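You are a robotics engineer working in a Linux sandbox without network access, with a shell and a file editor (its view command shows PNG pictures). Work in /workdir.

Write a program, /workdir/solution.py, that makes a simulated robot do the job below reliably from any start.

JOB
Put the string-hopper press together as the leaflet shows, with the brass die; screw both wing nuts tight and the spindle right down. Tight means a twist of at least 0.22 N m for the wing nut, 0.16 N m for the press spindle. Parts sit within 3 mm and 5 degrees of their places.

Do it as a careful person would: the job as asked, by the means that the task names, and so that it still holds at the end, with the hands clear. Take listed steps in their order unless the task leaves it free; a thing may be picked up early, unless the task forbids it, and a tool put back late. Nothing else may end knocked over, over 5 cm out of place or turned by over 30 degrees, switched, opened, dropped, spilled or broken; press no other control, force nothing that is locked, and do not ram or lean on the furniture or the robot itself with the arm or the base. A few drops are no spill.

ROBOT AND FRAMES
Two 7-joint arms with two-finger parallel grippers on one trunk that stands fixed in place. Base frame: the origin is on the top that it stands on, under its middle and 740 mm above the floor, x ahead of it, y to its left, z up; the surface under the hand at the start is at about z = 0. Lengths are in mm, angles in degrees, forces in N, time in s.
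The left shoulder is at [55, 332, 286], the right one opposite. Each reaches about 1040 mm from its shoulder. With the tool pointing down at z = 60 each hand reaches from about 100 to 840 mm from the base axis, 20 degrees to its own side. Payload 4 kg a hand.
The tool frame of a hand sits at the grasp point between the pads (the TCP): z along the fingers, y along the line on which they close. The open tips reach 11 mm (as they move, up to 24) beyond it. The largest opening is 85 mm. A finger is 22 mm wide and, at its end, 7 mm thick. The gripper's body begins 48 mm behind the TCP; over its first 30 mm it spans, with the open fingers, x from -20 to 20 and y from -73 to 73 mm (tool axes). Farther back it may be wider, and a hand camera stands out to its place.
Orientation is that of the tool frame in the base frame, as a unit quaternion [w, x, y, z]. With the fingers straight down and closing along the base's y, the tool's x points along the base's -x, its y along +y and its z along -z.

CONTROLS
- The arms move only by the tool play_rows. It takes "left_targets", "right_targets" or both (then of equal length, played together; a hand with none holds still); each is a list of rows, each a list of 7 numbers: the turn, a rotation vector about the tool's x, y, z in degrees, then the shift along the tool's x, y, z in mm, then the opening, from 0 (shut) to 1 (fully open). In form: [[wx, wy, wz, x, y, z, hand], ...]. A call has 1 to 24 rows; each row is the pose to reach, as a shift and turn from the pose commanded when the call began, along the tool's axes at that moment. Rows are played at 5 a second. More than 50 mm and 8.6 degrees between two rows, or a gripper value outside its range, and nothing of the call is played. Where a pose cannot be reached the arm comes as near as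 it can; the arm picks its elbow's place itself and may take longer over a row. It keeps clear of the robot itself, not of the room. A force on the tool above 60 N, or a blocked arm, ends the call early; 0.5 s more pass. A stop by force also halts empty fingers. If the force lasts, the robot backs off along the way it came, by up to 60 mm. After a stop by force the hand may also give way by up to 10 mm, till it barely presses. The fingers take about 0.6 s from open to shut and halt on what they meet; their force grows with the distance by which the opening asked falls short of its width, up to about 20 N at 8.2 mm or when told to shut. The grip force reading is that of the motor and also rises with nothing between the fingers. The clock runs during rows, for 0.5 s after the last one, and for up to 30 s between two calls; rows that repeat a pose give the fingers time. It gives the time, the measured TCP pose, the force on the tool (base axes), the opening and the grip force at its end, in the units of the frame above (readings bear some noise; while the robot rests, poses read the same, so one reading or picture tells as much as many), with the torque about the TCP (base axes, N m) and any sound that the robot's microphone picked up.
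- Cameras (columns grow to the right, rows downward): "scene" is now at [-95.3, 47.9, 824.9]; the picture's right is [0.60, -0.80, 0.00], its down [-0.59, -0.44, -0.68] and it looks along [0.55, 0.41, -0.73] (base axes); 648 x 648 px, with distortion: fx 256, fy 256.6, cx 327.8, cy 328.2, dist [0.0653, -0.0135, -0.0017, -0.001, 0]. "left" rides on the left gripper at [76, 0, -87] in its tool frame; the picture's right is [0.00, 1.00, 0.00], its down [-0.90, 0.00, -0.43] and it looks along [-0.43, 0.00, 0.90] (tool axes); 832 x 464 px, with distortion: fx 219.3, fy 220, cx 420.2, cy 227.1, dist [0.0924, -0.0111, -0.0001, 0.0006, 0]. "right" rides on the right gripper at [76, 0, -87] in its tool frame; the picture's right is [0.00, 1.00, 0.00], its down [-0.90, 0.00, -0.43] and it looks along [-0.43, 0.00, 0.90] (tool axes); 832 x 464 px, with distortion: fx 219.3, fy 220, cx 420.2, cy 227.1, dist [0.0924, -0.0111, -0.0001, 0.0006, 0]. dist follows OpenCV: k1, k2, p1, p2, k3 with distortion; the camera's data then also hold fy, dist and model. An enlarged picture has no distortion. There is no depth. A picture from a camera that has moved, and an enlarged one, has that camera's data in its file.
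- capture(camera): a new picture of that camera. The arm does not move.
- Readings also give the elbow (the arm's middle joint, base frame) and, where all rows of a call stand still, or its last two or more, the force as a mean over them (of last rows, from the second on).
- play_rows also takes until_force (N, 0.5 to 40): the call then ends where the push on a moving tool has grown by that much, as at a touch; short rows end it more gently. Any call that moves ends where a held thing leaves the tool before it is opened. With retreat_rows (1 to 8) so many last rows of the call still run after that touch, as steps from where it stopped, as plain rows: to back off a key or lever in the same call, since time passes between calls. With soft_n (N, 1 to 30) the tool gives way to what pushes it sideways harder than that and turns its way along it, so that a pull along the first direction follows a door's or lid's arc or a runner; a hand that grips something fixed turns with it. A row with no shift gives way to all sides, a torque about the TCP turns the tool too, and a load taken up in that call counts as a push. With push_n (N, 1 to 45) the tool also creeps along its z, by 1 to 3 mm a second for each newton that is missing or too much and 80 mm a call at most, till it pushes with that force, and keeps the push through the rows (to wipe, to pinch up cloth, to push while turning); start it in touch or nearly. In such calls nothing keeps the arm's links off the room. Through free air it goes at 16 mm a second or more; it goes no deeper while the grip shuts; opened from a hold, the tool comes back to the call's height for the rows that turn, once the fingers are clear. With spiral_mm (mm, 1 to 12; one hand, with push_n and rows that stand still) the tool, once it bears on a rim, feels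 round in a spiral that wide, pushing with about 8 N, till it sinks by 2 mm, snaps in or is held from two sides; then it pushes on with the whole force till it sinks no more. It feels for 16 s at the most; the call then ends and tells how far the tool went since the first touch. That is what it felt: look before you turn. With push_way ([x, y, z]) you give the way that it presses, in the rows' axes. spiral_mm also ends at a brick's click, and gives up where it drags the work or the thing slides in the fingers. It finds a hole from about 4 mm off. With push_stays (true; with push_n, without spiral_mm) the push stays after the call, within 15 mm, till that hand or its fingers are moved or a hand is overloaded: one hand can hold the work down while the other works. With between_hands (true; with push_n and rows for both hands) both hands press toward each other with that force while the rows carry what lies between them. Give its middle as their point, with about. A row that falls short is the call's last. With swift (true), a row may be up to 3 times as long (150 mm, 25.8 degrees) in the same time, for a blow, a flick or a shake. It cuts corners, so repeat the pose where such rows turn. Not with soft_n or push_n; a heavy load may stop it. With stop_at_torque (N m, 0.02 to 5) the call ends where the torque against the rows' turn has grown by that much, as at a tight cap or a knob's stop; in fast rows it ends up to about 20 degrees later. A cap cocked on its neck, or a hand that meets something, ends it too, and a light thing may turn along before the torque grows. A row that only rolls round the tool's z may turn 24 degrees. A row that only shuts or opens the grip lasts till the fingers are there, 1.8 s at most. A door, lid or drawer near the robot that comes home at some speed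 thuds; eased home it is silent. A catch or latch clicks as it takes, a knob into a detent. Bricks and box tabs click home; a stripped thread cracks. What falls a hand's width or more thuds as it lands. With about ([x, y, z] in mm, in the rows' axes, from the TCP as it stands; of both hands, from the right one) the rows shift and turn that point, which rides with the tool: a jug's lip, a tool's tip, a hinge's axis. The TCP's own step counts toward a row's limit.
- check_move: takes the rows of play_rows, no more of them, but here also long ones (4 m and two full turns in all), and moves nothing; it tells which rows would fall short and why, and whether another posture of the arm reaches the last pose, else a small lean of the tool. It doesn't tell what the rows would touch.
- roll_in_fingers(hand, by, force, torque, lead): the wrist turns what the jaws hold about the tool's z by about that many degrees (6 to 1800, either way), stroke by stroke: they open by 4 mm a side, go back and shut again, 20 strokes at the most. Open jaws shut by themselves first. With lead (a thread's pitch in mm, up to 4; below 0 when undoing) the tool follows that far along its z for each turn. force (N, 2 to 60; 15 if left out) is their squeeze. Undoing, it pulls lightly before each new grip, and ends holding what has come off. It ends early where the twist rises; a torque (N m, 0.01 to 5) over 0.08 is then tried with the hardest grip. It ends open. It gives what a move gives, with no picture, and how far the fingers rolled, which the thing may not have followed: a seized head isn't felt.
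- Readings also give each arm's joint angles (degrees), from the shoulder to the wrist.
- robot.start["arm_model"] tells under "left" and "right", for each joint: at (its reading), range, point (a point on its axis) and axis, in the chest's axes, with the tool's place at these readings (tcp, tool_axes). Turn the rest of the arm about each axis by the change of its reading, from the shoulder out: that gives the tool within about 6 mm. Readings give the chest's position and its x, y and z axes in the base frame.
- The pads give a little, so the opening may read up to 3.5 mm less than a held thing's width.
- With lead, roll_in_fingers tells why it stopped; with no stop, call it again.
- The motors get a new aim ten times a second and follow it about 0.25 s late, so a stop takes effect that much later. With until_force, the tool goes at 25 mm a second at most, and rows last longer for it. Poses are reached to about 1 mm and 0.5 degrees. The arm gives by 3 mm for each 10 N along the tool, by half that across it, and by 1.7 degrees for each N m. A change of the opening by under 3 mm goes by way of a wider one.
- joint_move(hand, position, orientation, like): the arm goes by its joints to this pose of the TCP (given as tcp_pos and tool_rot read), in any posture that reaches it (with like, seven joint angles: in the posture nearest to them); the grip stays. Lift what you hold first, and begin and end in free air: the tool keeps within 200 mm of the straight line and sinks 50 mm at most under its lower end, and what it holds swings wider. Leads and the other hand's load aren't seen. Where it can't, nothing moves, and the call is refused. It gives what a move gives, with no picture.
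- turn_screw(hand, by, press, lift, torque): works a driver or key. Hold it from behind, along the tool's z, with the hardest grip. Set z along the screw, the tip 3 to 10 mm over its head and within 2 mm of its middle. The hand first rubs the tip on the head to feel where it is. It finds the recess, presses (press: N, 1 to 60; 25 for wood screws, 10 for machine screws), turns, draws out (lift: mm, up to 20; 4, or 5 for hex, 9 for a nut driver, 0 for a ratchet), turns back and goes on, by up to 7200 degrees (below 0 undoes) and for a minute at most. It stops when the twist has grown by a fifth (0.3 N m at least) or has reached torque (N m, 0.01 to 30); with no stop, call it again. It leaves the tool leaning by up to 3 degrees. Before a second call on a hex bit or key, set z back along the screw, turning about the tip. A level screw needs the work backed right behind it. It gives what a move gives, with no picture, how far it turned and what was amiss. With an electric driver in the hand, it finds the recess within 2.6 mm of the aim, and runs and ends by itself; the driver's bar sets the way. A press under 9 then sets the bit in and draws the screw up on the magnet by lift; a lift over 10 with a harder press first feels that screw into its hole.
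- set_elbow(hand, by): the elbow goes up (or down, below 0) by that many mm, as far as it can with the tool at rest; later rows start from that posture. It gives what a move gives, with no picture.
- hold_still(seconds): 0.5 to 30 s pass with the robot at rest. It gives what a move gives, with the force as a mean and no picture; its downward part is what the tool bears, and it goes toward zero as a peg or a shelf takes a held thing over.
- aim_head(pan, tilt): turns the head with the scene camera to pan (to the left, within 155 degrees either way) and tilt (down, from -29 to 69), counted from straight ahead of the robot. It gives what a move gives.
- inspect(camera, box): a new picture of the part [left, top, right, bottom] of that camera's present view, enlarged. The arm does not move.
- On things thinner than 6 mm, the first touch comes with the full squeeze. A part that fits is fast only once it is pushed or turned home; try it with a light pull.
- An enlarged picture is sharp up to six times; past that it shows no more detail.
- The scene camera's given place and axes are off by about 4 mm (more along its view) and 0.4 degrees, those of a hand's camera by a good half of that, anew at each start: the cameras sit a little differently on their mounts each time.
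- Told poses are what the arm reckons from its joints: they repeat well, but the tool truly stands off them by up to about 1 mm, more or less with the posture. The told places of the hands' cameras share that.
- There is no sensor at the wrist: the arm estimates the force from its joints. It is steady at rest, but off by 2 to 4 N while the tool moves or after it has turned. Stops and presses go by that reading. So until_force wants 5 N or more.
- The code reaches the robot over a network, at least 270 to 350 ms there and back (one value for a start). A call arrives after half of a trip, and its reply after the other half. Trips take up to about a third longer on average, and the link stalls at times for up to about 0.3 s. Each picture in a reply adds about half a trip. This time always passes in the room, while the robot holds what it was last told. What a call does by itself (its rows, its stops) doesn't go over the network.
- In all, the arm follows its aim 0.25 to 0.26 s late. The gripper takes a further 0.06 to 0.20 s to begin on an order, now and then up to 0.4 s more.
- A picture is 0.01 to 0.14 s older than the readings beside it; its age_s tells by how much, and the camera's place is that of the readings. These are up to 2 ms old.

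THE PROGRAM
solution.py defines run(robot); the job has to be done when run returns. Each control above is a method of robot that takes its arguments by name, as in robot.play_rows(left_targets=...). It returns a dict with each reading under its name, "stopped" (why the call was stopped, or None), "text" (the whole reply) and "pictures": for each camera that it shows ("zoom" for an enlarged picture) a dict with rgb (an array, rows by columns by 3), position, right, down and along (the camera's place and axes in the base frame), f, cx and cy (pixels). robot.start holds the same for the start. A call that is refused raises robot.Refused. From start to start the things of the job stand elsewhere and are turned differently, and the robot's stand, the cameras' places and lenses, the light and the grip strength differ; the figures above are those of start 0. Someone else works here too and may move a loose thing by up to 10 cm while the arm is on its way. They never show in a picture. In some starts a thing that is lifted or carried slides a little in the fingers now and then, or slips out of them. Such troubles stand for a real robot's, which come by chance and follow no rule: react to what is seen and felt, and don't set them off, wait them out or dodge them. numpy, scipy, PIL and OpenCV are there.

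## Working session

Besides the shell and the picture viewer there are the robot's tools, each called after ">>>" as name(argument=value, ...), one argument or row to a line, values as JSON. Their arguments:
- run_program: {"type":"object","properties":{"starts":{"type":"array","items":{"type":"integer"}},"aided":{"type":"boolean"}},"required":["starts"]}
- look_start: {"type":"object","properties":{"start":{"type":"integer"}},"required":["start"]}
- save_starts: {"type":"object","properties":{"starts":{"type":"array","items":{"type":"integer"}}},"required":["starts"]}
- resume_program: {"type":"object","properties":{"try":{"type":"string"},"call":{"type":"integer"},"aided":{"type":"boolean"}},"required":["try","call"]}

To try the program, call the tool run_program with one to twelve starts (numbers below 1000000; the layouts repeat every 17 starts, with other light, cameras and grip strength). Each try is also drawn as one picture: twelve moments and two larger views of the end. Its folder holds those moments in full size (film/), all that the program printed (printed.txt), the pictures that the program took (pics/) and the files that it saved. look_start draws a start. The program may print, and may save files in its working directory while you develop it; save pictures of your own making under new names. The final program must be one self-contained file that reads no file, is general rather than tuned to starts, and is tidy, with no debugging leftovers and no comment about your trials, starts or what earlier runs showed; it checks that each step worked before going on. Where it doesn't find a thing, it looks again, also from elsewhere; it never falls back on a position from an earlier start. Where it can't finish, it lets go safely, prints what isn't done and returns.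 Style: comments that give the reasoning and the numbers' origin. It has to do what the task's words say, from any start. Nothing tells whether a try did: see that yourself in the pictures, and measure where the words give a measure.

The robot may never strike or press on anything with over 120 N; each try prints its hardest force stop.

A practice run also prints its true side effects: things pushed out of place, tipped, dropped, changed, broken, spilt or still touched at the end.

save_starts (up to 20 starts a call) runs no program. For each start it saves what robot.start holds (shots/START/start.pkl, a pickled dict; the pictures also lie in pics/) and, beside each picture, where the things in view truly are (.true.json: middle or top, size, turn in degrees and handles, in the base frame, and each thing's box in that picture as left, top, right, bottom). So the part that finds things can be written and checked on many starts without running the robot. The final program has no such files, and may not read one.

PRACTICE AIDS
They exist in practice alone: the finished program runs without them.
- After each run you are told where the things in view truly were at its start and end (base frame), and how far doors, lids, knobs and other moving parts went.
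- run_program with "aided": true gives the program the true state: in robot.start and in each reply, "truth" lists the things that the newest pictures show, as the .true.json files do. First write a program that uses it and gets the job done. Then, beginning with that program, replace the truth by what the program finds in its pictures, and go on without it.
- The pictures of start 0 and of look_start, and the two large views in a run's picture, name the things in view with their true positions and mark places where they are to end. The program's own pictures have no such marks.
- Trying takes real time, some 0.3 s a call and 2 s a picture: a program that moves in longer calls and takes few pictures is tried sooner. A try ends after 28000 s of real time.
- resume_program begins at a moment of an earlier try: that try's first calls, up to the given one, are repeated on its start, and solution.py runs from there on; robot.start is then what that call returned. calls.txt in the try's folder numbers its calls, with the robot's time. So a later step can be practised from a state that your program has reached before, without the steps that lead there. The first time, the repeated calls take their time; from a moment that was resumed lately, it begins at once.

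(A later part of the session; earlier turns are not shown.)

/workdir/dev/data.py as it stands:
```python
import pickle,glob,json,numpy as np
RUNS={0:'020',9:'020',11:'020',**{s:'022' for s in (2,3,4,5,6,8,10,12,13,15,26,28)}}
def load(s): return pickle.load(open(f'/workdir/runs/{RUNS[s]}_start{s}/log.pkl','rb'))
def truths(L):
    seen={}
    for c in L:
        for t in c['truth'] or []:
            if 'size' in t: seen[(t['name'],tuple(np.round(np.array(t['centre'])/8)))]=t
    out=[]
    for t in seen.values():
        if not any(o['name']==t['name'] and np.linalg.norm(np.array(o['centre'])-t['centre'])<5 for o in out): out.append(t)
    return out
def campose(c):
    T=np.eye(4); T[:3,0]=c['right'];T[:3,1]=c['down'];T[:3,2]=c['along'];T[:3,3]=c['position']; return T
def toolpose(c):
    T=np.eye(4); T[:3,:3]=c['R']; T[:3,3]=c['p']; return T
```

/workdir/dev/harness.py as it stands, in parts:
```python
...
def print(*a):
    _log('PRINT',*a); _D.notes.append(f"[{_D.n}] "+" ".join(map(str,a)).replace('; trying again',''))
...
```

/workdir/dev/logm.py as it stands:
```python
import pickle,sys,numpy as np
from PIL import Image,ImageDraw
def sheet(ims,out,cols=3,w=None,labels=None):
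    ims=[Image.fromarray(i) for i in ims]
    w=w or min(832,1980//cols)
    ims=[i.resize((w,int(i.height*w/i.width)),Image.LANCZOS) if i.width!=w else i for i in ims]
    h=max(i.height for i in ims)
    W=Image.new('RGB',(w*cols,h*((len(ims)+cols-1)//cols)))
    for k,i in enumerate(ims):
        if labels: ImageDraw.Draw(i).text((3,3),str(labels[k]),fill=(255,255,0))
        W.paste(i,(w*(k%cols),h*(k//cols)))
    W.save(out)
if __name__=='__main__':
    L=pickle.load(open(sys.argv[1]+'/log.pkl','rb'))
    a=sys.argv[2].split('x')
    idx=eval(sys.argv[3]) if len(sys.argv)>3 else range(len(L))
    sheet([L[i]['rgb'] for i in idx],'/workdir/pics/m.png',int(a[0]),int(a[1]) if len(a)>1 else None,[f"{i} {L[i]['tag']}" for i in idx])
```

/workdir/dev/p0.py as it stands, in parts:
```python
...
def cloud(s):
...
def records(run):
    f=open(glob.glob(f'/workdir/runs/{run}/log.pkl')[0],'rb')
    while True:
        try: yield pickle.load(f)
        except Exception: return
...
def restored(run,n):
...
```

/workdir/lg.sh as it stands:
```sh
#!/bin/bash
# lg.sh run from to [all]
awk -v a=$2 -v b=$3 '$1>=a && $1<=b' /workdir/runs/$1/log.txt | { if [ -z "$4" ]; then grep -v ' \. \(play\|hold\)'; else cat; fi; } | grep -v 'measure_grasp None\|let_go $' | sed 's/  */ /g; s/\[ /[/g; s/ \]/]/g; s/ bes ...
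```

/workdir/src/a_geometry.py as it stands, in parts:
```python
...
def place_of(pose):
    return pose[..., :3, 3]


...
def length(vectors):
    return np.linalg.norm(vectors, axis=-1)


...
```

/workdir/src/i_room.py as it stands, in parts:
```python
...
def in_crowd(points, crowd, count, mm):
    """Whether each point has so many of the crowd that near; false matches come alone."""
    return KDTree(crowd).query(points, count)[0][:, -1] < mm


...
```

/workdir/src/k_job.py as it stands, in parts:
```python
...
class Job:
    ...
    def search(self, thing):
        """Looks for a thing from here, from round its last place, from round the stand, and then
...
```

View /workdir/pics/m.png

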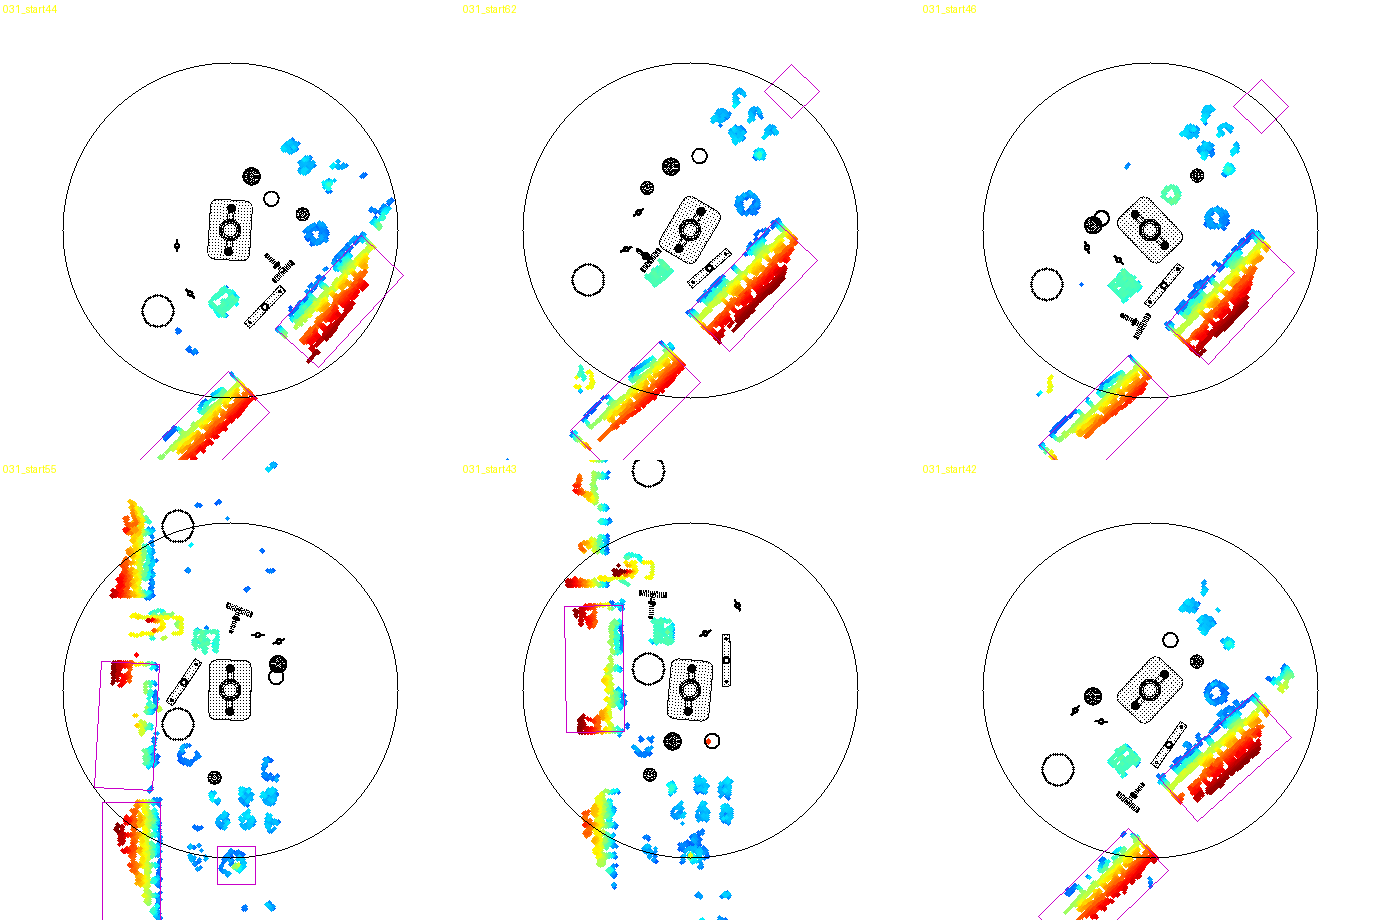

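```bash
cd /workdir; cat > /tmp/t3.py <<'EOF'
exec(open('/workdir/dev/p0.py').read())
import re
from scipy.sparse.csgraph import connected_components
for run in sorted(glob.glob('/workdir/runs/031_*')):
    run=run.split('/')[-1]; Q=[]
    for l in open(f'/workdir/runs/{run}/log.txt'):
        m=re.search(r'(\d+) .* \. \w+ \[(.*?)\].* q \[(.*?)\]',l)
        if m: Q.append((int(m[3].split()[1]),int(m[3].split()[2]),int(m[1])))
    n=next(x[1] for x in records(run) if x[0]=='state'); rb,TH,arms,room,pl=restored(run,n)
    P=room.cloud[room.cloud[:,2]>12]; P=P[length(P[:,None,:2]-room.shoulders[:,:2]).min(1)>75]; P=P[in_crowd(P,P,6,10)]
    C=room.clutter[(room.clutter[:,2]>70)&(length((room.clutter-place_of(TH[0].pose))[:,:2])<400)]
    cnt=np.array([len(x) for x in KDTree(P).query_ball_point(C,40)]); lone=C[cnt<40]
    g={tuple((p//60).astype(int)):(p.round().astype(int).tolist(),int(c)) for p,c in zip(lone,cnt[cnt<40])}
    print(run,arms[0].side,'max q2',sorted(Q)[-1],len(C),list(g.values()))
EOF
python3 /tmp/t3.py; grep -h "brass die True\|barrel True" runs/031_start{55,37}/log.txt | sed 's/  */ /g; s/ best .* m0/ m0/' | awk '$1<60' | cut -c1-170
```

```text
031_start37 left max q2 (62, -10, 81) 1057 [([272, 438, 109], 10)]
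031_start39 left max q2 (54, -10, 70) 971 []
031_start40 left max q2 (61, -37, 372) 1007 []
031_start42 left max q2 (78, 76, 415) 1110 []
031_start43 right max q2 (59, 6, 100) 331 [([-71, -241, 77], 37), ([-69, -128, 77], 39), ([261, -568, 184], 7)]
031_start44 left max q2 (76, 15, 176) 157 []
031_start46 left max q2 (71, -53, 471) 966 []
031_start47 left max q2 (72, 11, 311) 1063 []
031_start55 right max q2 (78, -82, 432) 301 [([-87, -31, 106], 38), ([-84, -300, 120], 12), ([-64, -129, 104], 29), ([-80, -333, 121], 37), ([-77, -300, 115], 22), ([-80, -98, 207], 6), ([-48, -130, 76], 36), ([-49, -224, 76], 39), ([-3, -276, 88], 8), ([-22, -16, 171], 35), ([0, -282, 79], 12), ([17, -42, 85], 24)]
031_start62 left max q2 (73, -64, 353) 1249 []
 18 26.4 recognise -> barrel True [ 387.3 -172.5 0.1] h-0.0 l0.3 m0.81 s1.00 p329 n9 | true [ 388. -172. 28.] y-55.0 t0 err [-0.6 -0.4 0.1]
 50 74.6 recognise -> brass die True [ 393.7 -129.8 15.2] h179.9 l179.0 m0.60 s0.48 p113 n9 | true [ 370. -481. 8.] y74.0 t0 err [ 23.1 348.6 -0.2]
 15 23.2 recognise -> brass die True [288.1 673.1 -0.3] h0.0 l0.1 m0.86 s1.00 p409 n9 | true [288. 673. 8.] y-93.0 t0 err [ 0.1 0.1 -0.3]
 16 23.2 recognise -> barrel True [300.5 684.7 0.7] h-0.1 l4.1 m0.57 s0.92 p179 n11 | true [526. 734. 28.] y50.0 t0 err [-223.8 -48.2 0.7]
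```

```bash
cd /workdir; grep -c set_elbow runs/031_*/calls.txt | tr '\n' ' '; ./lg.sh 031_start62 338 362 1 | grep -v "recog\|search\|change_to\|measure" | sed 's/ F .* w / w /' | cut -c1-150; grep set_elbow runs/031_start62/calls.txt | tr '\n' ' '; ./lg.sh 031_start55 420 442 1 | grep -v "recog\|search\|change_to\|measure" | sed 's/ F .* w / w /' | cut -c1-150; grep set_elbow runs/031_start55/calls.txt | tr '\n' ' '
```

```text
runs/031_start37/calls.txt:0 runs/031_start39/calls.txt:1 runs/031_start40/calls.txt:1 runs/031_start42/calls.txt:1 runs/031_start43/calls.txt:2 runs/031_start44/calls.txt:1 runs/031_start46/calls.txt:2 runs/031_start47/calls.txt:0 runs/031_start55/calls.txt:1 runs/031_start62/calls.txt:1  338 695.4 . play [361.2 434.6 209.8] w 53.6 q [-74 23 -72 115 25 60 -55]
 339 697.0 . play [361.1 434.8 210.] w 18.0 q [-74 23 -72 115 25 60 -55]
 340 699.7 stroke -> 50 (0.6, 3) 10 True total 2218
 341 701.1 . play [361.1 434.9 209.9] w 54.4 q [-76 25 -76 115 28 61 -48]
 342 702.5 . play [361. 435.2 254.7] w 54.4 q [-82 22 -81 110 23 68 -42]
 342 702.5 mount spindle checkpoint 342
 344 702.5 next_move -> left w18 c3 [247.7 392.7 75.4] h29.2 l126.8 => [377.9 481.1 233.9] h59.1 l90.0 True
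 344 702.5 pick spindle w18 [247.7 392.7 75.4] h29.2 l126.8
 346 707.5 . play [231.7 471. 136.] w 54.4 q [-113 68 -71 114 18 72 -10]
 347 708.8 . hold [231.8 470.9 136.] w 54.4 q [-113 68 -71 114 19 72 -10]
 349 711.7 . play [239. 428.6 101.8] w 32.4 q [-111 71 -68 121 22 61 -12]
 350 713.0 . hold [239. 428.5 101.8] w 32.4 q [-111 70 -68 122 22 61 -13]
 352 717.2 . play [246.3 392.8 74.7] w 32.4 q [-108 73 -64 127 26 51 -15]
 353 718.6 . play [246.1 392.6 74.6] w 18.0 q [-108 73 -64 127 26 51 -15]
 353 718.6 put spindle checkpoint 353
 353 718.6 put spindle
 354 718.6 next_move -> left w18 c3 [246.1 392.6 74.6] h29.3 l126.7 => [377.9 480.9 233.4] h59.1 l90.0 True
 354 718.6 insert spindle
 357 727.5 . play [377.7 480.3 295.7] w 18.0 q [-91 41 -14 132 -68 84 80]
 358 728.8 . hold [378. 480.3 295.5] w 18.0 q [-91 41 -14 132 -68 84 80]
 361 731.7 . play [379.1 480.2 275.1] w 18.0 q [-90 46 -13 131 -67 83 83]
 362 736.4 . play [379. 481.4 234.6] w 18.0 q [-90 53 -12 130 -67 81 89] stopped in row 19 (left hand): the force on the tool changed by as much as wa
355 722.8 s set_elbow  420 845.7 . play [251.2 9.8 27.6] w 13.6 q [8 48 -35 129 -44 10 -57]
 420 845.7 put spindle checkpoint 420
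 420 845.7 put spindle
 421 845.7 next_move -> left w13.4 c0.0 [251.2 9.8 27.6] h70.2 l147.7 => [248.2 -207.1 214.3] h-150.6 l120.2 True
 421 845.7 insert spindle
 423 852.0 . play [282. -123.1 275.5] w 13.6 q [1 40 -57 97 -22 49 -15]
 424 856.4 . play [248.6 -206.6 251.2] w 13.3 q [14 75 -84 71 15 69 79]
 425 858.0 . hold [248.3 -206.5 251.2] w 13.3 q [14 75 -84 71 15 69 78]
 428 861.0 . play [247.9 -206.4 230.2] w 13.3 q [10 76 -83 80 15 57 76]
 429 862.5 . play [248.7 -207.3 229.9] w 13.3 q [10 77 -83 80 15 57 77]
 430 863.9 . play [247.9 -205.6 230.4] w 13.3 q [10 76 -83 81 15 56 77]
 431 866.1 . play [248.1 -206.9 213.1] w 13.3 q [10 78 -82 81 16 56 77]
 432 867.4 . play [248.1 -206.9 213.6] w 27.3 q [10 78 -82 81 16 56 77]
 433 868.9 . play [280.2 -183.1 234.3] w 27.3 q [7 76 -83 78 14 62 78]
 434 870.2 . hold [280.2 -183.4 234.] w 27.3 q [7 76 -83 78 14 62 78]
 435 870.2 screw_down spindle checkpoint 435
 435 870.2 screw_down spindle
 438 881.9 . play [235.7 -217.2 298.2] w 27.3 q [73 39 3 53 -2 89 91]
 439 883.2 . play [235.7 -217.1 298.] w 54.2 q [73 39 3 53 -2 89 91]
 440 884.5 . hold [235.6 -217.1 298.] w 54.2 q [73 39 3 53 -2 89 91]
 442 887.0 . hold [235.7 -217.1 298.] w 54.2 q [73 39 3 53 -2 89 91]
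436 877.8 s set_elbow 
```

```bash
cd /workdir && wc -l src/*.py && cat src/a_geometry.py src/b_solids.py
```

```text
   78 src/a_geometry.py
  184 src/b_solids.py
   74 src/c_parts.py
   97 src/d_views.py
  176 src/e_finding.py
  181 src/f_arm.py
   43 src/g_camera.py
  112 src/h_things.py
  136 src/i_room.py
  168 src/j_plan.py
  404 src/k_job.py
 1653 total
import itertools
from collections import namedtuple
from contextlib import suppress
from copy import copy
from functools import cache, cached_property

import cv2
import numpy as np
from scipy.spatial import ConvexHull, KDTree
from scipy.spatial.transform import Rotation

# ---------------------------------------------------------------------------------------------
# Poses: 4 x 4 matrices. Lengths in mm, angles in degrees.
# ---------------------------------------------------------------------------------------------

X, Y, Z = np.eye(3)


def shift(x=0.0, y=0.0, z=0.0):
    pose = np.eye(4)
    pose[:3, 3] = x, y, z
    return pose


def turn(x=0.0, y=0.0, z=0.0):
    """The pose that turns by this rotation vector."""
    pose = np.eye(4)
    pose[:3, :3] = cv2.Rodrigues(np.radians([x, y, z]))[0]
    return pose


def turn_of(pose):
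    """The rotation vector of a pose, or of each in a stack of poses."""
    return np.degrees(Rotation.from_matrix(pose[..., :3, :3]).as_rotvec())


def inverse(pose):
    return np.linalg.inv(pose)


def place_of(pose):
    return pose[..., :3, 3]


def apply(pose, points):
    return np.asarray(points, float) @ pose[:3, :3].T + pose[:3, 3]


def length(vectors):
    return np.linalg.norm(vectors, axis=-1)


def unit(vectors):
    return vectors / np.maximum(length(vectors), 1e-9)[..., None]


def heading(vector):
    return np.degrees(np.arctan2(vector[1], vector[0]))


def wrapped(angle, period=360.0):
    return (angle + period / 2) % period - period / 2


def angle_between(a, b):
    return np.degrees(np.arccos(np.clip(unit(a) @ unit(b), -1, 1)))


def turned_about(point, rotation, pose):
    """The pose after a turn (in base axes) about a point."""
    return shift(*point) @ rotation @ shift(*-np.asarray(point)) @ pose


def within(a, b, mm, degrees):
    miss = inverse(a) @ b
    return length(place_of(miss)) <= mm and length(turn_of(miss)) <= degrees




# ---------------------------------------------------------------------------------------------
# Solids. One description of a thing serves for finding it in pictures and for keeping clear of it.
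# ---------------------------------------------------------------------------------------------


class Section:
    """A plane figure, with a table of signed distances to its border (below 0 inside)."""

    def __init__(self, corners):
        self.corners = np.array(corners, float)
        self.cell = max(0.1, np.ptp(self.corners, axis=0).max() / 500)
        self.low = self.corners.min(0) - 60 * self.cell
        self.size = (np.ptp(self.corners, axis=0) / self.cell).astype(int) + 121
        inside = np.zeros(self.size[::-1], np.uint8)
        cv2.fillPoly(inside, [np.round((self.corners - self.low) / self.cell).astype(np.int32)], 1)
        self.table = self.cell * (cv2.distanceTransform(1 - inside, cv2.DIST_L2, 5)
                                  - cv2.distanceTransform(inside, cv2.DIST_L2, 5) + inside)

    def distance(self, a, b):
        a, b = (a - self.low[0]) / self.cell, (b - self.low[1]) / self.cell
        column, row = np.clip(a, 0, self.size[0] - 1), np.clip(b, 0, self.size[1] - 1)
        return (self.table[(row + 0.5).astype(int), (column + 0.5).astype(int)]
                + self.cell * np.sqrt((a - column) ** 2 + (b - row) ** 2))


def along_line(a, b, step):
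    """Points spread over a line, each with the line's direction (N x 6)."""
    count = max(1, int(length(b - a) / step + 0.37))
    share = (np.arange(count)[:, None] + 0.5) / count
    return np.hstack([a + share * (b - a), np.tile(unit(b - a), (count, 1))])


def along_circle(radius, z, step):
    count = max(10, int(2 * np.pi * radius / step))
    angle = np.arange(count) * 2 * np.pi / count
    c, s = np.cos(angle), np.sin(angle)
    return np.stack([radius * c, radius * s, np.full(count, z), -s, c, 0 * c], 1)


class Turned:
    """A body of revolution about its z; the profile is a closed line of (radius, z)."""

    def __init__(self, material, profile, pose=np.eye(4)):
        self.material, self.pose, self.profile = material, pose, np.array(profile, float)
        solid = self.profile[:, 0].min() == 0
        mirrored = self.profile[::-1] * [-1, 1]
        self.section = Section(np.vstack([self.profile, mirrored]) if solid else self.profile)

    def distance(self, p):
        return self.section.distance(np.sqrt(p[..., 0] ** 2 + p[..., 1] ** 2), p[..., 2])

    def rims(self, step):
        return [along_circle(r, z, step) for r, z in self.profile if r > 0]

    def flanks(self, eye, step):
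        """The lines along which the eye grazes the cylinders and cones."""
        lines, reach = [], np.hypot(eye[0], eye[1]) + 1e-9
        for (r0, z0), (r1, z1) in zip(self.profile, np.roll(self.profile, -1, 0)):
            if min(r0, r1) > 0 and abs(z1 - z0) > 2:
                cosine = (r0 + (r1 - r0) * (eye[2] - z0) / (z1 - z0)) / reach
                for side in (-1, 1) if abs(cosine) < 1 else ():
                    angle = np.arctan2(eye[1], eye[0]) + side * np.arccos(cosine)
                    out = np.array([np.cos(angle), np.sin(angle), 0])
                    lines.append(along_line(r0 * out + z0 * Z, r1 * out + z1 * Z, step))
        return lines

    def skin(self, step):
        rings = np.vstack([along_line(a, b, step)[:, :2]
                           for a, b in zip(self.profile, np.roll(self.profile, -1, 0))])
        return np.vstack([along_circle(r, z, step)[:, :3] for r, z in rings if r > 0])


class Slab:
    """A plane figure in x and y, drawn out from z0 to z1."""

    def __init__(self, material, corners, z0, z1, pose=np.eye(4)):
        self.material, self.pose, self.z0, self.z1 = material, pose, z0, z1
        self.section = Section(corners)
        flat = np.pad(self.section.corners, ((0, 0), (0, 1)))
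        self.sides = list(zip(flat, np.roll(flat, -1, 0)))

    def distance(self, p):
        across = self.section.distance(p[..., 0], p[..., 1])
        along = np.maximum(self.z0 - p[..., 2], p[..., 2] - self.z1)
        return (np.sqrt(np.maximum(across, 0) ** 2 + np.maximum(along, 0) ** 2)
                + np.minimum(np.maximum(across, along), 0))

    def rims(self, step):
        lines = [along_line(a + z * Z, b + z * Z, step)
                 for a, b in self.sides for z in (self.z0, self.z1)]
        for (a, b), (_, c) in zip(self.sides, self.sides[1:] + self.sides[:1]):
            if angle_between(b - a, c - b) > 60:  # gentler corners only stand for a curve
                lines.append(along_line(b + self.z0 * Z, b + self.z1 * Z, step))
        return lines

    def flanks(self, eye, step):
        return []

    def skin(self, step):
        low, high = self.section.corners.min(0), self.section.corners.max(0)
        x, y = np.meshgrid(*(along_line(low[[i]], high[[i]], step)[:, 0] for i in (0, 1)))
        face = np.stack([x, y, 0 * x], -1)[self.section.distance(x, y) < 0]
        border = np.vstack([along_line(a, b, step)[:, :3] for a, b in self.sides])
        levels = along_line(self.z0 * Z, self.z1 * Z, step)[:, :3]
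        return np.vstack([face + self.z0 * Z, face + self.z1 * Z] + [border + z for z in levels])


def moved(solid, pose):
    other = copy(solid)
    other.pose = pose @ solid.pose
    return other


def rectangle(x0, x1, y0, y1, radius=0):
    if not radius:
        return [(x0, y0), (x1, y0), (x1, y1), (x0, y1)]
    middles = rectangle(x0 + radius, x1 - radius, y0 + radius, y1 - radius)
    return [(x + radius * np.cos(a), y + radius * np.sin(a)) for k, (x, y) in enumerate(middles)
            for a in np.radians(180 + 90 * k + np.linspace(0, 90, 6))]


class Shape:
    """A rigid thing made of solids. period: the least turn about its z that leaves it as it
    was, 0 if it is round."""

    def __init__(self, name, solids, period=180, step=None):
        self.name, self.solids, self.period = name, solids, period
        self.into = [inverse(solid.pose) for solid in solids]
        self.rim_points = {}
        corners = self.rims(3.0)[:, :3]
        self.box = np.array([[corners.min(0), corners.max(0)]])
        self.middle = self.box.mean((0, 1))
        self.radius = length(corners - self.middle).max()
        self.step = step or np.clip(self.radius / 14, 1.5, 5.0)  # some hundred points on the edges
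        skins = [apply(solid.pose, solid.skin(2 * self.step)) for solid in solids]
        materials = np.concatenate([[s.material] * len(k) for s, k in zip(solids, skins)])
        bare = self.distance(np.vstack(skins)) > -0.5
        self.skin, self.materials = np.vstack(skins)[bare], materials[bare]
        self.points = np.vstack([self.skin, corners])

    def distance(self, points):
        return np.min([solid.distance(apply(into, points))
                       for solid, into in zip(self.solids, self.into)], 0)

    def foot(self, pose):
        return apply(pose, self.points)[:, 2].min()

    @staticmethod
    def gathered(solids_and_lines):
        lines = [moved_edges(solid.pose, line) for solid, some in solids_and_lines for line in some]
        return np.vstack(lines + [np.zeros((0, 6))])

    def rims(self, step):
        if step not in self.rim_points:
            self.rim_points[step] = self.gathered((s, s.rims(step)) for s in self.solids)
        return self.rim_points[step]

    def edges(self, eye):
        """All points, with directions, where a picture taken from the eye may show an edge."""
        flanks = self.gathered((solid, solid.flanks(apply(into, eye), self.step))
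                               for solid, into in zip(self.solids, self.into))
        return np.vstack([self.rims(self.step), flanks])

    def hides(self, points, eye, margin=-0.25):
        """Whether the shape, grown by the margin, stands between the eye and each point."""
        rays = unit(eye - points)
        nearest = np.sum((self.middle - points) * rays, 1)
        gone = np.maximum(nearest - self.radius - abs(margin), 0.0)
        end = np.minimum(nearest + self.radius + abs(margin), length(eye - points))
        hidden = np.zeros(len(points), bool)
        miss = length(points + nearest[:, None] * rays - self.middle)
        going = np.flatnonzero((miss < self.radius + abs(margin)) & (gone < end))
        while len(going):
            free = self.distance(points[going] + gone[going, None] * rays[going]) - margin
            hidden[going] = free < 0
            gone[going] += np.maximum(free, np.minimum(0.6 + 0.3 * gone[going], 2 * self.step))
            going = going[(free >= 0) & (gone[going] < end[going])]
        return hidden


def moved_edges(pose, edges):
    return np.hstack([apply(pose, edges[:, :3]), edges[:, 3:] @ pose[:3, :3].T])
```

```bash
cd /workdir && cat src/c_parts.py src/f_arm.py
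```

```text
# ---------------------------------------------------------------------------------------------
# The press and the gripper, as measured in enlarged pictures. z runs up from each part's foot.
# ---------------------------------------------------------------------------------------------

STUD = 72.0  # from the middle of the press to each stud
PLATE_TOP = 13.5
BOTH_SIDES = (np.eye(4), turn(z=180))

STAND = Shape("stand", [
    Slab("red", rectangle(-100, 100, -70, 70, 25), 0, PLATE_TOP),
    Turned("red", [(22, 58), (36, 58), (36, 72), (31.6, 72), (29.6, 70), (29.6, 66), (22, 66)]),
    *(solid for side in BOTH_SIDES for solid in (
        Slab("red", rectangle(34, 64, -10, 10), 59, 65, side),
        Turned("red", [(0, 13), (13.5, 13), (11, 66.5), (9.5, 68), (0, 68)], side @ shift(STUD)),
        Turned("steel", [(0, 67), (7.5, 67), (7.5, 169), (4, 169), (4, 192.3), (3, 194), (0, 194)],
               side @ shift(STUD))))])
DIE = Shape("brass die", [
    Turned("brass", [(0, 0), (27.8, 0), (29, 1.2), (29, 16), (27.35, 16), (26.1, 14.85),
                     (26.1, 3), (0, 3)])], period=0)
BARREL = Shape("barrel", [
    Turned("brass", [(22.6, 0), (25.5, 0), (25.5, 56), (23.8, 56), (22.6, 54.9)])], period=0)
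PISTON = Shape("piston", [
    Turned("wood", [(0, 0), (20.5, 0), (22, 1.5), (22, 14), (20, 16), (12, 16), (12, 70), (0, 70)]),
    Turned("brass", [(0, 70), (12, 70), (12, 71), (11, 72), (0, 72)])], period=0)
BRIDGE = Shape("bridge", [
    Slab("red", rectangle(-86, 86, -13, 13), 0, 16),
    Turned("brass", [(7.4, 15.9), (12.5, 15.9), (12.5, 22), (9.2, 22), (7.4, 20.2)]),
    *(Turned("red", [(0, 0), (4.6, 0), (4.6, 16), (0, 16)], side @ shift(STUD))  # the holes' rims
      for side in BOTH_SIDES)])
BRIDGE_SEAT = shift(z=169)
STAND_AND_BRIDGE = Shape("stand", STAND.solids + [moved(s, BRIDGE_SEAT) for s in BRIDGE.solids])
NUT = Shape("wing nut", [
    Turned("brass", [(4.3, 0), (9.5, 0), (9.5, 12), (4.3, 12)]),
    *(Slab("brass", rectangle(-5.1, 5.1, -10.5, 10.5, 4.8), -1.95, 1.95,
           side @ shift(13.85, 0, 14.45) @ turn(y=18) @ turn(x=90)) for side in BOTH_SIDES)])
SPINDLE = Shape("spindle", [
    Turned("steel", [(0, 0), (4.4, 0), (6.7, 3), (6.7, 48), (12, 48), (12, 53.4), (7, 53.4),
                     (7, 81), (0, 81)]),
    Turned("wood", [(0, -45), (7, -45), (9, -43), (9, 43), (7, 45), (0, 45)],
           shift(z=81) @ turn(y=90))], step=3.0)

# The fully open pads, each a rubber face on a plate, in the tool frame.
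PAD_OUTLINE = rectangle(-11, 11, -26, 11.5)[:2] + rectangle(-11, 11, -26, 11.5, 4.7)[12:]
OPEN_PADS = Shape("pads", [Slab("black", PAD_OUTLINE, inner, outer, side @ turn(x=90))
                           for side in BOTH_SIDES for inner, outer in ((42.7, 44.25), (44.25, 49.3))])


def tips_ahead(width):
    """How far the finger tips reach beyond the TCP: the fingers swing on links of 57 mm."""
    return np.sqrt(57.15 ** 2 - (width / 2 - 5.4) ** 2) - 31.9


def hand_boxes(width):
    """Boxes round the hand (lowest and highest corner, tool frame). The two pads come first;
    the first ten boxes are those in front of the hand's camera."""
    y, tip = width / 2, tips_ahead(width)
    finger = [((-11, y, tip - 37.5), (11, y + 7, tip)),
              ((-8, y + 7, tip - 42), (8, y + 14, tip - 6)),
              ((-19.5, min(y + 2, y / 3 + 7), -53), (19.5, y + 13, tip - 38.5)),
              ((-14, y, -53), (14, max(y + 32, y / 2 + 50), tip - 44.5))]
    fingers = [np.sort(np.array(box) * [1, side, 1], axis=0) for box in finger for side in (1, -1)]
    links_palm_and_wrist = [((-x, -y, back), (x, y, front)) for x, y, back, front in (
        (14, max(66, y + 32), -89, -53), (20, 42, -98, -53), (15, 20, -53, -46),
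        (37.5, 14, -360, -97), (28, 28, -360, -97), (14, 37.5, -360, -97))]
    cameras = [((-54, -16, -119), (-28, 16, -80)), ((36, -14, -125), (62, 14, -99)),
               ((61, -14, -114), (96, 14, -80)), ((36, -46, -166), (73, 46, -127))]
    return np.array(fingers + links_palm_and_wrist + cameras)


def corners_of(boxes):
    highest = np.array(list(itertools.product((False, True), repeat=3)))
    return np.where(highest, boxes[..., 1:, :], boxes[..., :1, :])


# ---------------------------------------------------------------------------------------------
# One arm: what it can reach, and its moves.
# ---------------------------------------------------------------------------------------------

UPPER_ARM, FOREARM, WRIST_TO_TCP = 420.8, 314.3, 310.0  # from the joints in the arm model
FULLY_OPEN = 85.0
ROWS_A_CALL = 24


class Trouble(Exception):
    """A step did not go as it should; the text says how."""


class NoWay(Trouble):
    """The arm has not moved, since it would not get there."""


class Lost(Exception):
    """The job can't be finished; the text says why."""


def stepped(start, poses, mm, degrees):
    """The way from start through the poses, cut into steps no longer than mm and degrees."""
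    steps = []
    for a, b in zip([start, *poses], poses):
        way, rotation = place_of(inverse(a) @ b), turn_of(inverse(a) @ b)
        count = max(1, int(np.ceil(max(length(way) / mm, length(rotation) / degrees) - 0.02)))
        steps += [a @ shift(*way * share) @ turn(*rotation * share)
                  for share in np.arange(1, count + 1) / count]
    return steps


def as_rows(start, poses, opening):
    rows = [np.zeros(7)]
    for move in inverse(start) @ np.array(poses):
        rotation = turn_of(move)
        if length(rotation - rows[-1][:3]) > 180:  # past half a turn, go on round the same way
            rotation -= 360 * unit(rotation)
        rows.append(np.hstack([rotation, place_of(move), np.clip(opening / FULLY_OPEN, 0, 1)]))
    return np.array(rows[1:]).tolist()


class Arm:
    def __init__(self, robot, side):
        self.robot, self.side = robot, side
        joints = np.array(robot.start["arm_model"][side]["point"]) + robot.start["chest position"]
        self.shoulder = np.array([*joints[0, :2], joints[1, 2]])
        self.note(robot.start)
        self.aim = self.pose  # rows count from the commanded pose, off which a grip may pull the tool
        self.opening, self.parked, self.refused = FULLY_OPEN, False, []

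    def note(self, reply):
        def reading(name):
            return np.array(reply[f"{self.side}_{name}"], float)

        self.pose = shift(*reading("tcp_pos"))
        self.pose[:3, :3] = Rotation.from_quat(np.roll(reading("tool_rot"), -1)).as_matrix()
        self.width, self.elbow = float(reading("width")), reading("elbow")
        self.joints = reading("joint angles")
        self.joints[::2] *= 1 if self.side == "left" else -1  # the right arm counts these backwards

    def postures(self, poses):
        """For each pose, with the elbow straight up: the arm's heading, the bends of shoulder and
        elbow, and the wrist's roll, bend and roll."""
        wrist = place_of(poses) - WRIST_TO_TCP * poses[..., :3, 2] - self.shoulder
        span, bearing = length(wrist), np.arctan2(wrist[..., 1], wrist[..., 0])
        elbow = np.arccos(np.clip((span ** 2 - UPPER_ARM ** 2 - FOREARM ** 2)
                                  / (2 * UPPER_ARM * FOREARM), -1, 1))
        shoulder = np.arccos(wrist[..., 2] / span) - np.arctan2(
            FOREARM * np.sin(elbow), UPPER_ARM + FOREARM * np.cos(elbow))
        out = np.stack([np.cos(bearing), np.sin(bearing), 0 * bearing], -1)
        slope = (shoulder + elbow)[..., None]
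        forearm = np.stack([out * np.cos(slope) - Z * np.sin(slope), np.cross(Z, out),
                            out * np.sin(slope) + Z * np.cos(slope)], -2)
        m = forearm @ poses[..., :3, :3]
        bent = np.where(m[..., 0, 2] < -0.5 * np.abs(m[..., 1, 2]), -1, 1)  # rather than roll > 115
        return np.degrees(np.stack([
            bearing, shoulder, elbow, np.arctan2(bent * m[..., 1, 2], bent * m[..., 0, 2]),
            bent * np.arccos(np.clip(m[..., 2, 2], -1, 1)),
            np.arctan2(-bent * m[..., 2, 1], bent * m[..., 2, 0])], -1))

    def pose_in(self, posture):
        bearing, shoulder, elbow, roll, bend, tool_roll = posture
        return (shift(*self.shoulder) @ turn(z=bearing) @ turn(y=shoulder) @ shift(z=UPPER_ARM)
                @ turn(y=elbow) @ shift(z=FOREARM) @ turn(z=roll) @ turn(y=bend)
                @ turn(z=tool_roll + 180) @ shift(z=WRIST_TO_TCP))

    def strain(self, poses):
        """0 for a pose that comes easy, a few units near a joint's end, infinite out of reach."""
        angles = self.postures(poses)
        # Some degrees inside the joints' ranges. The last roll gets all the way round, since the
        # arm swings its elbow aside when that joint nears its end.
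        spare = np.minimum(angles - [-150, -60, 14, -160, -60, -185],
                           [150, 115, 142, 160, 112, 185] - angles)
        near_ends = np.sum(np.clip(1 - spare / [20, 20, 10, 30, 15, 150], 0, 1) ** 2, -1)
        straight_wrist = np.clip(1 - angles[..., 4] / 25, 0, 1)  # where its two rolls race
        return np.where(spare.min(-1) < 0, np.inf, near_ends + 2 * straight_wrist)

    def over(self, point, height):
        """An easy upright pose, as nearly over the point as the arm gets at that height."""
        out = np.asarray(point)[:2] - self.shoulder[:2]
        return (shift(*self.shoulder[:2], height) @ turn(z=np.clip(heading(out), -90, 90))
                @ shift(np.clip(length(out), 260, 560)) @ turn(x=180))

    def between(self, start, goal):
        """Poses from start to goal with each joint turning evenly, so that none meets its end."""
        a, b = self.postures(np.array([start, goal]))
        if abs(a[5]) > 120:
            a[5] = self.joints[6] + wrapped(a[5] - self.joints[6])
        poses = np.array([self.pose_in(a + (b - a) * share) for share in np.linspace(0, 1, 9)])
        moves = inverse(poses[:-1]) @ poses[1:]
        count = int(8 * max(length(place_of(moves)).max() / 30, length(turn_of(moves)).max() / 7.5))
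        return np.array([self.pose_in(a + (b - a) * s) for s in np.linspace(0, 1, count + 2)])

    def can_follow(self, poses):
        """Asks the robot whether it would get through these poses from where it is."""
        some = [poses[int(i)] for i in np.linspace(0, len(poses) - 1, min(len(poses), ROWS_A_CALL))]
        rows = as_rows(self.aim, some, self.opening)
        return "fall short" not in self.robot.check_move(**{self.side + "_targets": rows})["text"]

    def refuses(self, pose):
        """Whether the robot has said, now or before, that this arm can't come down to the pose.
        It is not asked about a parked arm, in whose way the other may just be."""
        if any(within(known, pose, 10, 5) for known in self.refused):
            return True
        above = shift(z=max(0, 150 - pose[2, 3])) @ pose
        if self.parked or self.can_follow([*self.between(self.pose, above), pose]):
            return False
        self.refused.append(pose)
        return True

    def move(self, poses, mm=40.0, degrees=8.0, opening=None, **stops):
        """Goes through the poses at so many mm and degrees a row; returns why it stopped, if so."""
        self.opening = self.opening if opening is None else opening
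        steps = stepped(self.aim, poses, mm, degrees)
        for some in np.array_split(steps, -(-len(steps) // ROWS_A_CALL)):
            rows = as_rows(self.aim, some, self.opening)
            reply = self.robot.play_rows(**{self.side + "_targets": rows}, **stops)
            self.note(reply)
            self.aim = self.pose if reply["stopped"] else some[-1]
            if reply["stopped"]:
                return reply["stopped"]
        return None

    def go(self, poses, leeway=4, **how):
        """A move in free air that has to get to its end, within so many mm and degrees."""
        stopped = self.move(poses, **how)
        self.aim = self.pose
        if stopped or not within(poses[-1], self.pose, leeway, leeway):
            raise Trouble(stopped or "the arm fell short of its pose")

    def cross_over(self, goal):
        """Goes from one pose above everything to another, and opens the hand fully."""
        self.raise_elbow()
        self.go(self.between(self.pose, goal), leeway=60, opening=FULLY_OPEN)
        self.settle()

    def raise_elbow(self):
        """The elbow drifts aside over many moves, where it costs reach and comes near the room."""
        top = self.shoulder[2] + UPPER_ARM * np.cos(np.radians(self.postures(self.pose)[1]))
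        if top - self.elbow[2] > 40:
            self.note(self.robot.set_elbow(hand=self.side, by=float(top - self.elbow[2])))

    def grip(self, opening):
        self.move([self.aim], opening=opening)  # such a row lasts till the fingers are there

    def settle(self):
        self.note(self.robot.hold_still(seconds=0.5))

    def feel_down(self):
        """Presses the held part down lightly and feels round with it for its opening."""
        self.move([self.aim] * 2, push_n=8, spiral_mm=6, push_way=(-self.aim[2, :3]).tolist())

    def go_exactly(self, pose):
        """The joints stick by up to a millimetre; a move by what is missing takes most of it up."""
        for _ in range(3):
            self.go([pose, pose, pose], mm=15)
            if length((place_of(pose) - place_of(self.pose))[:2]) < 0.35:
                break
```

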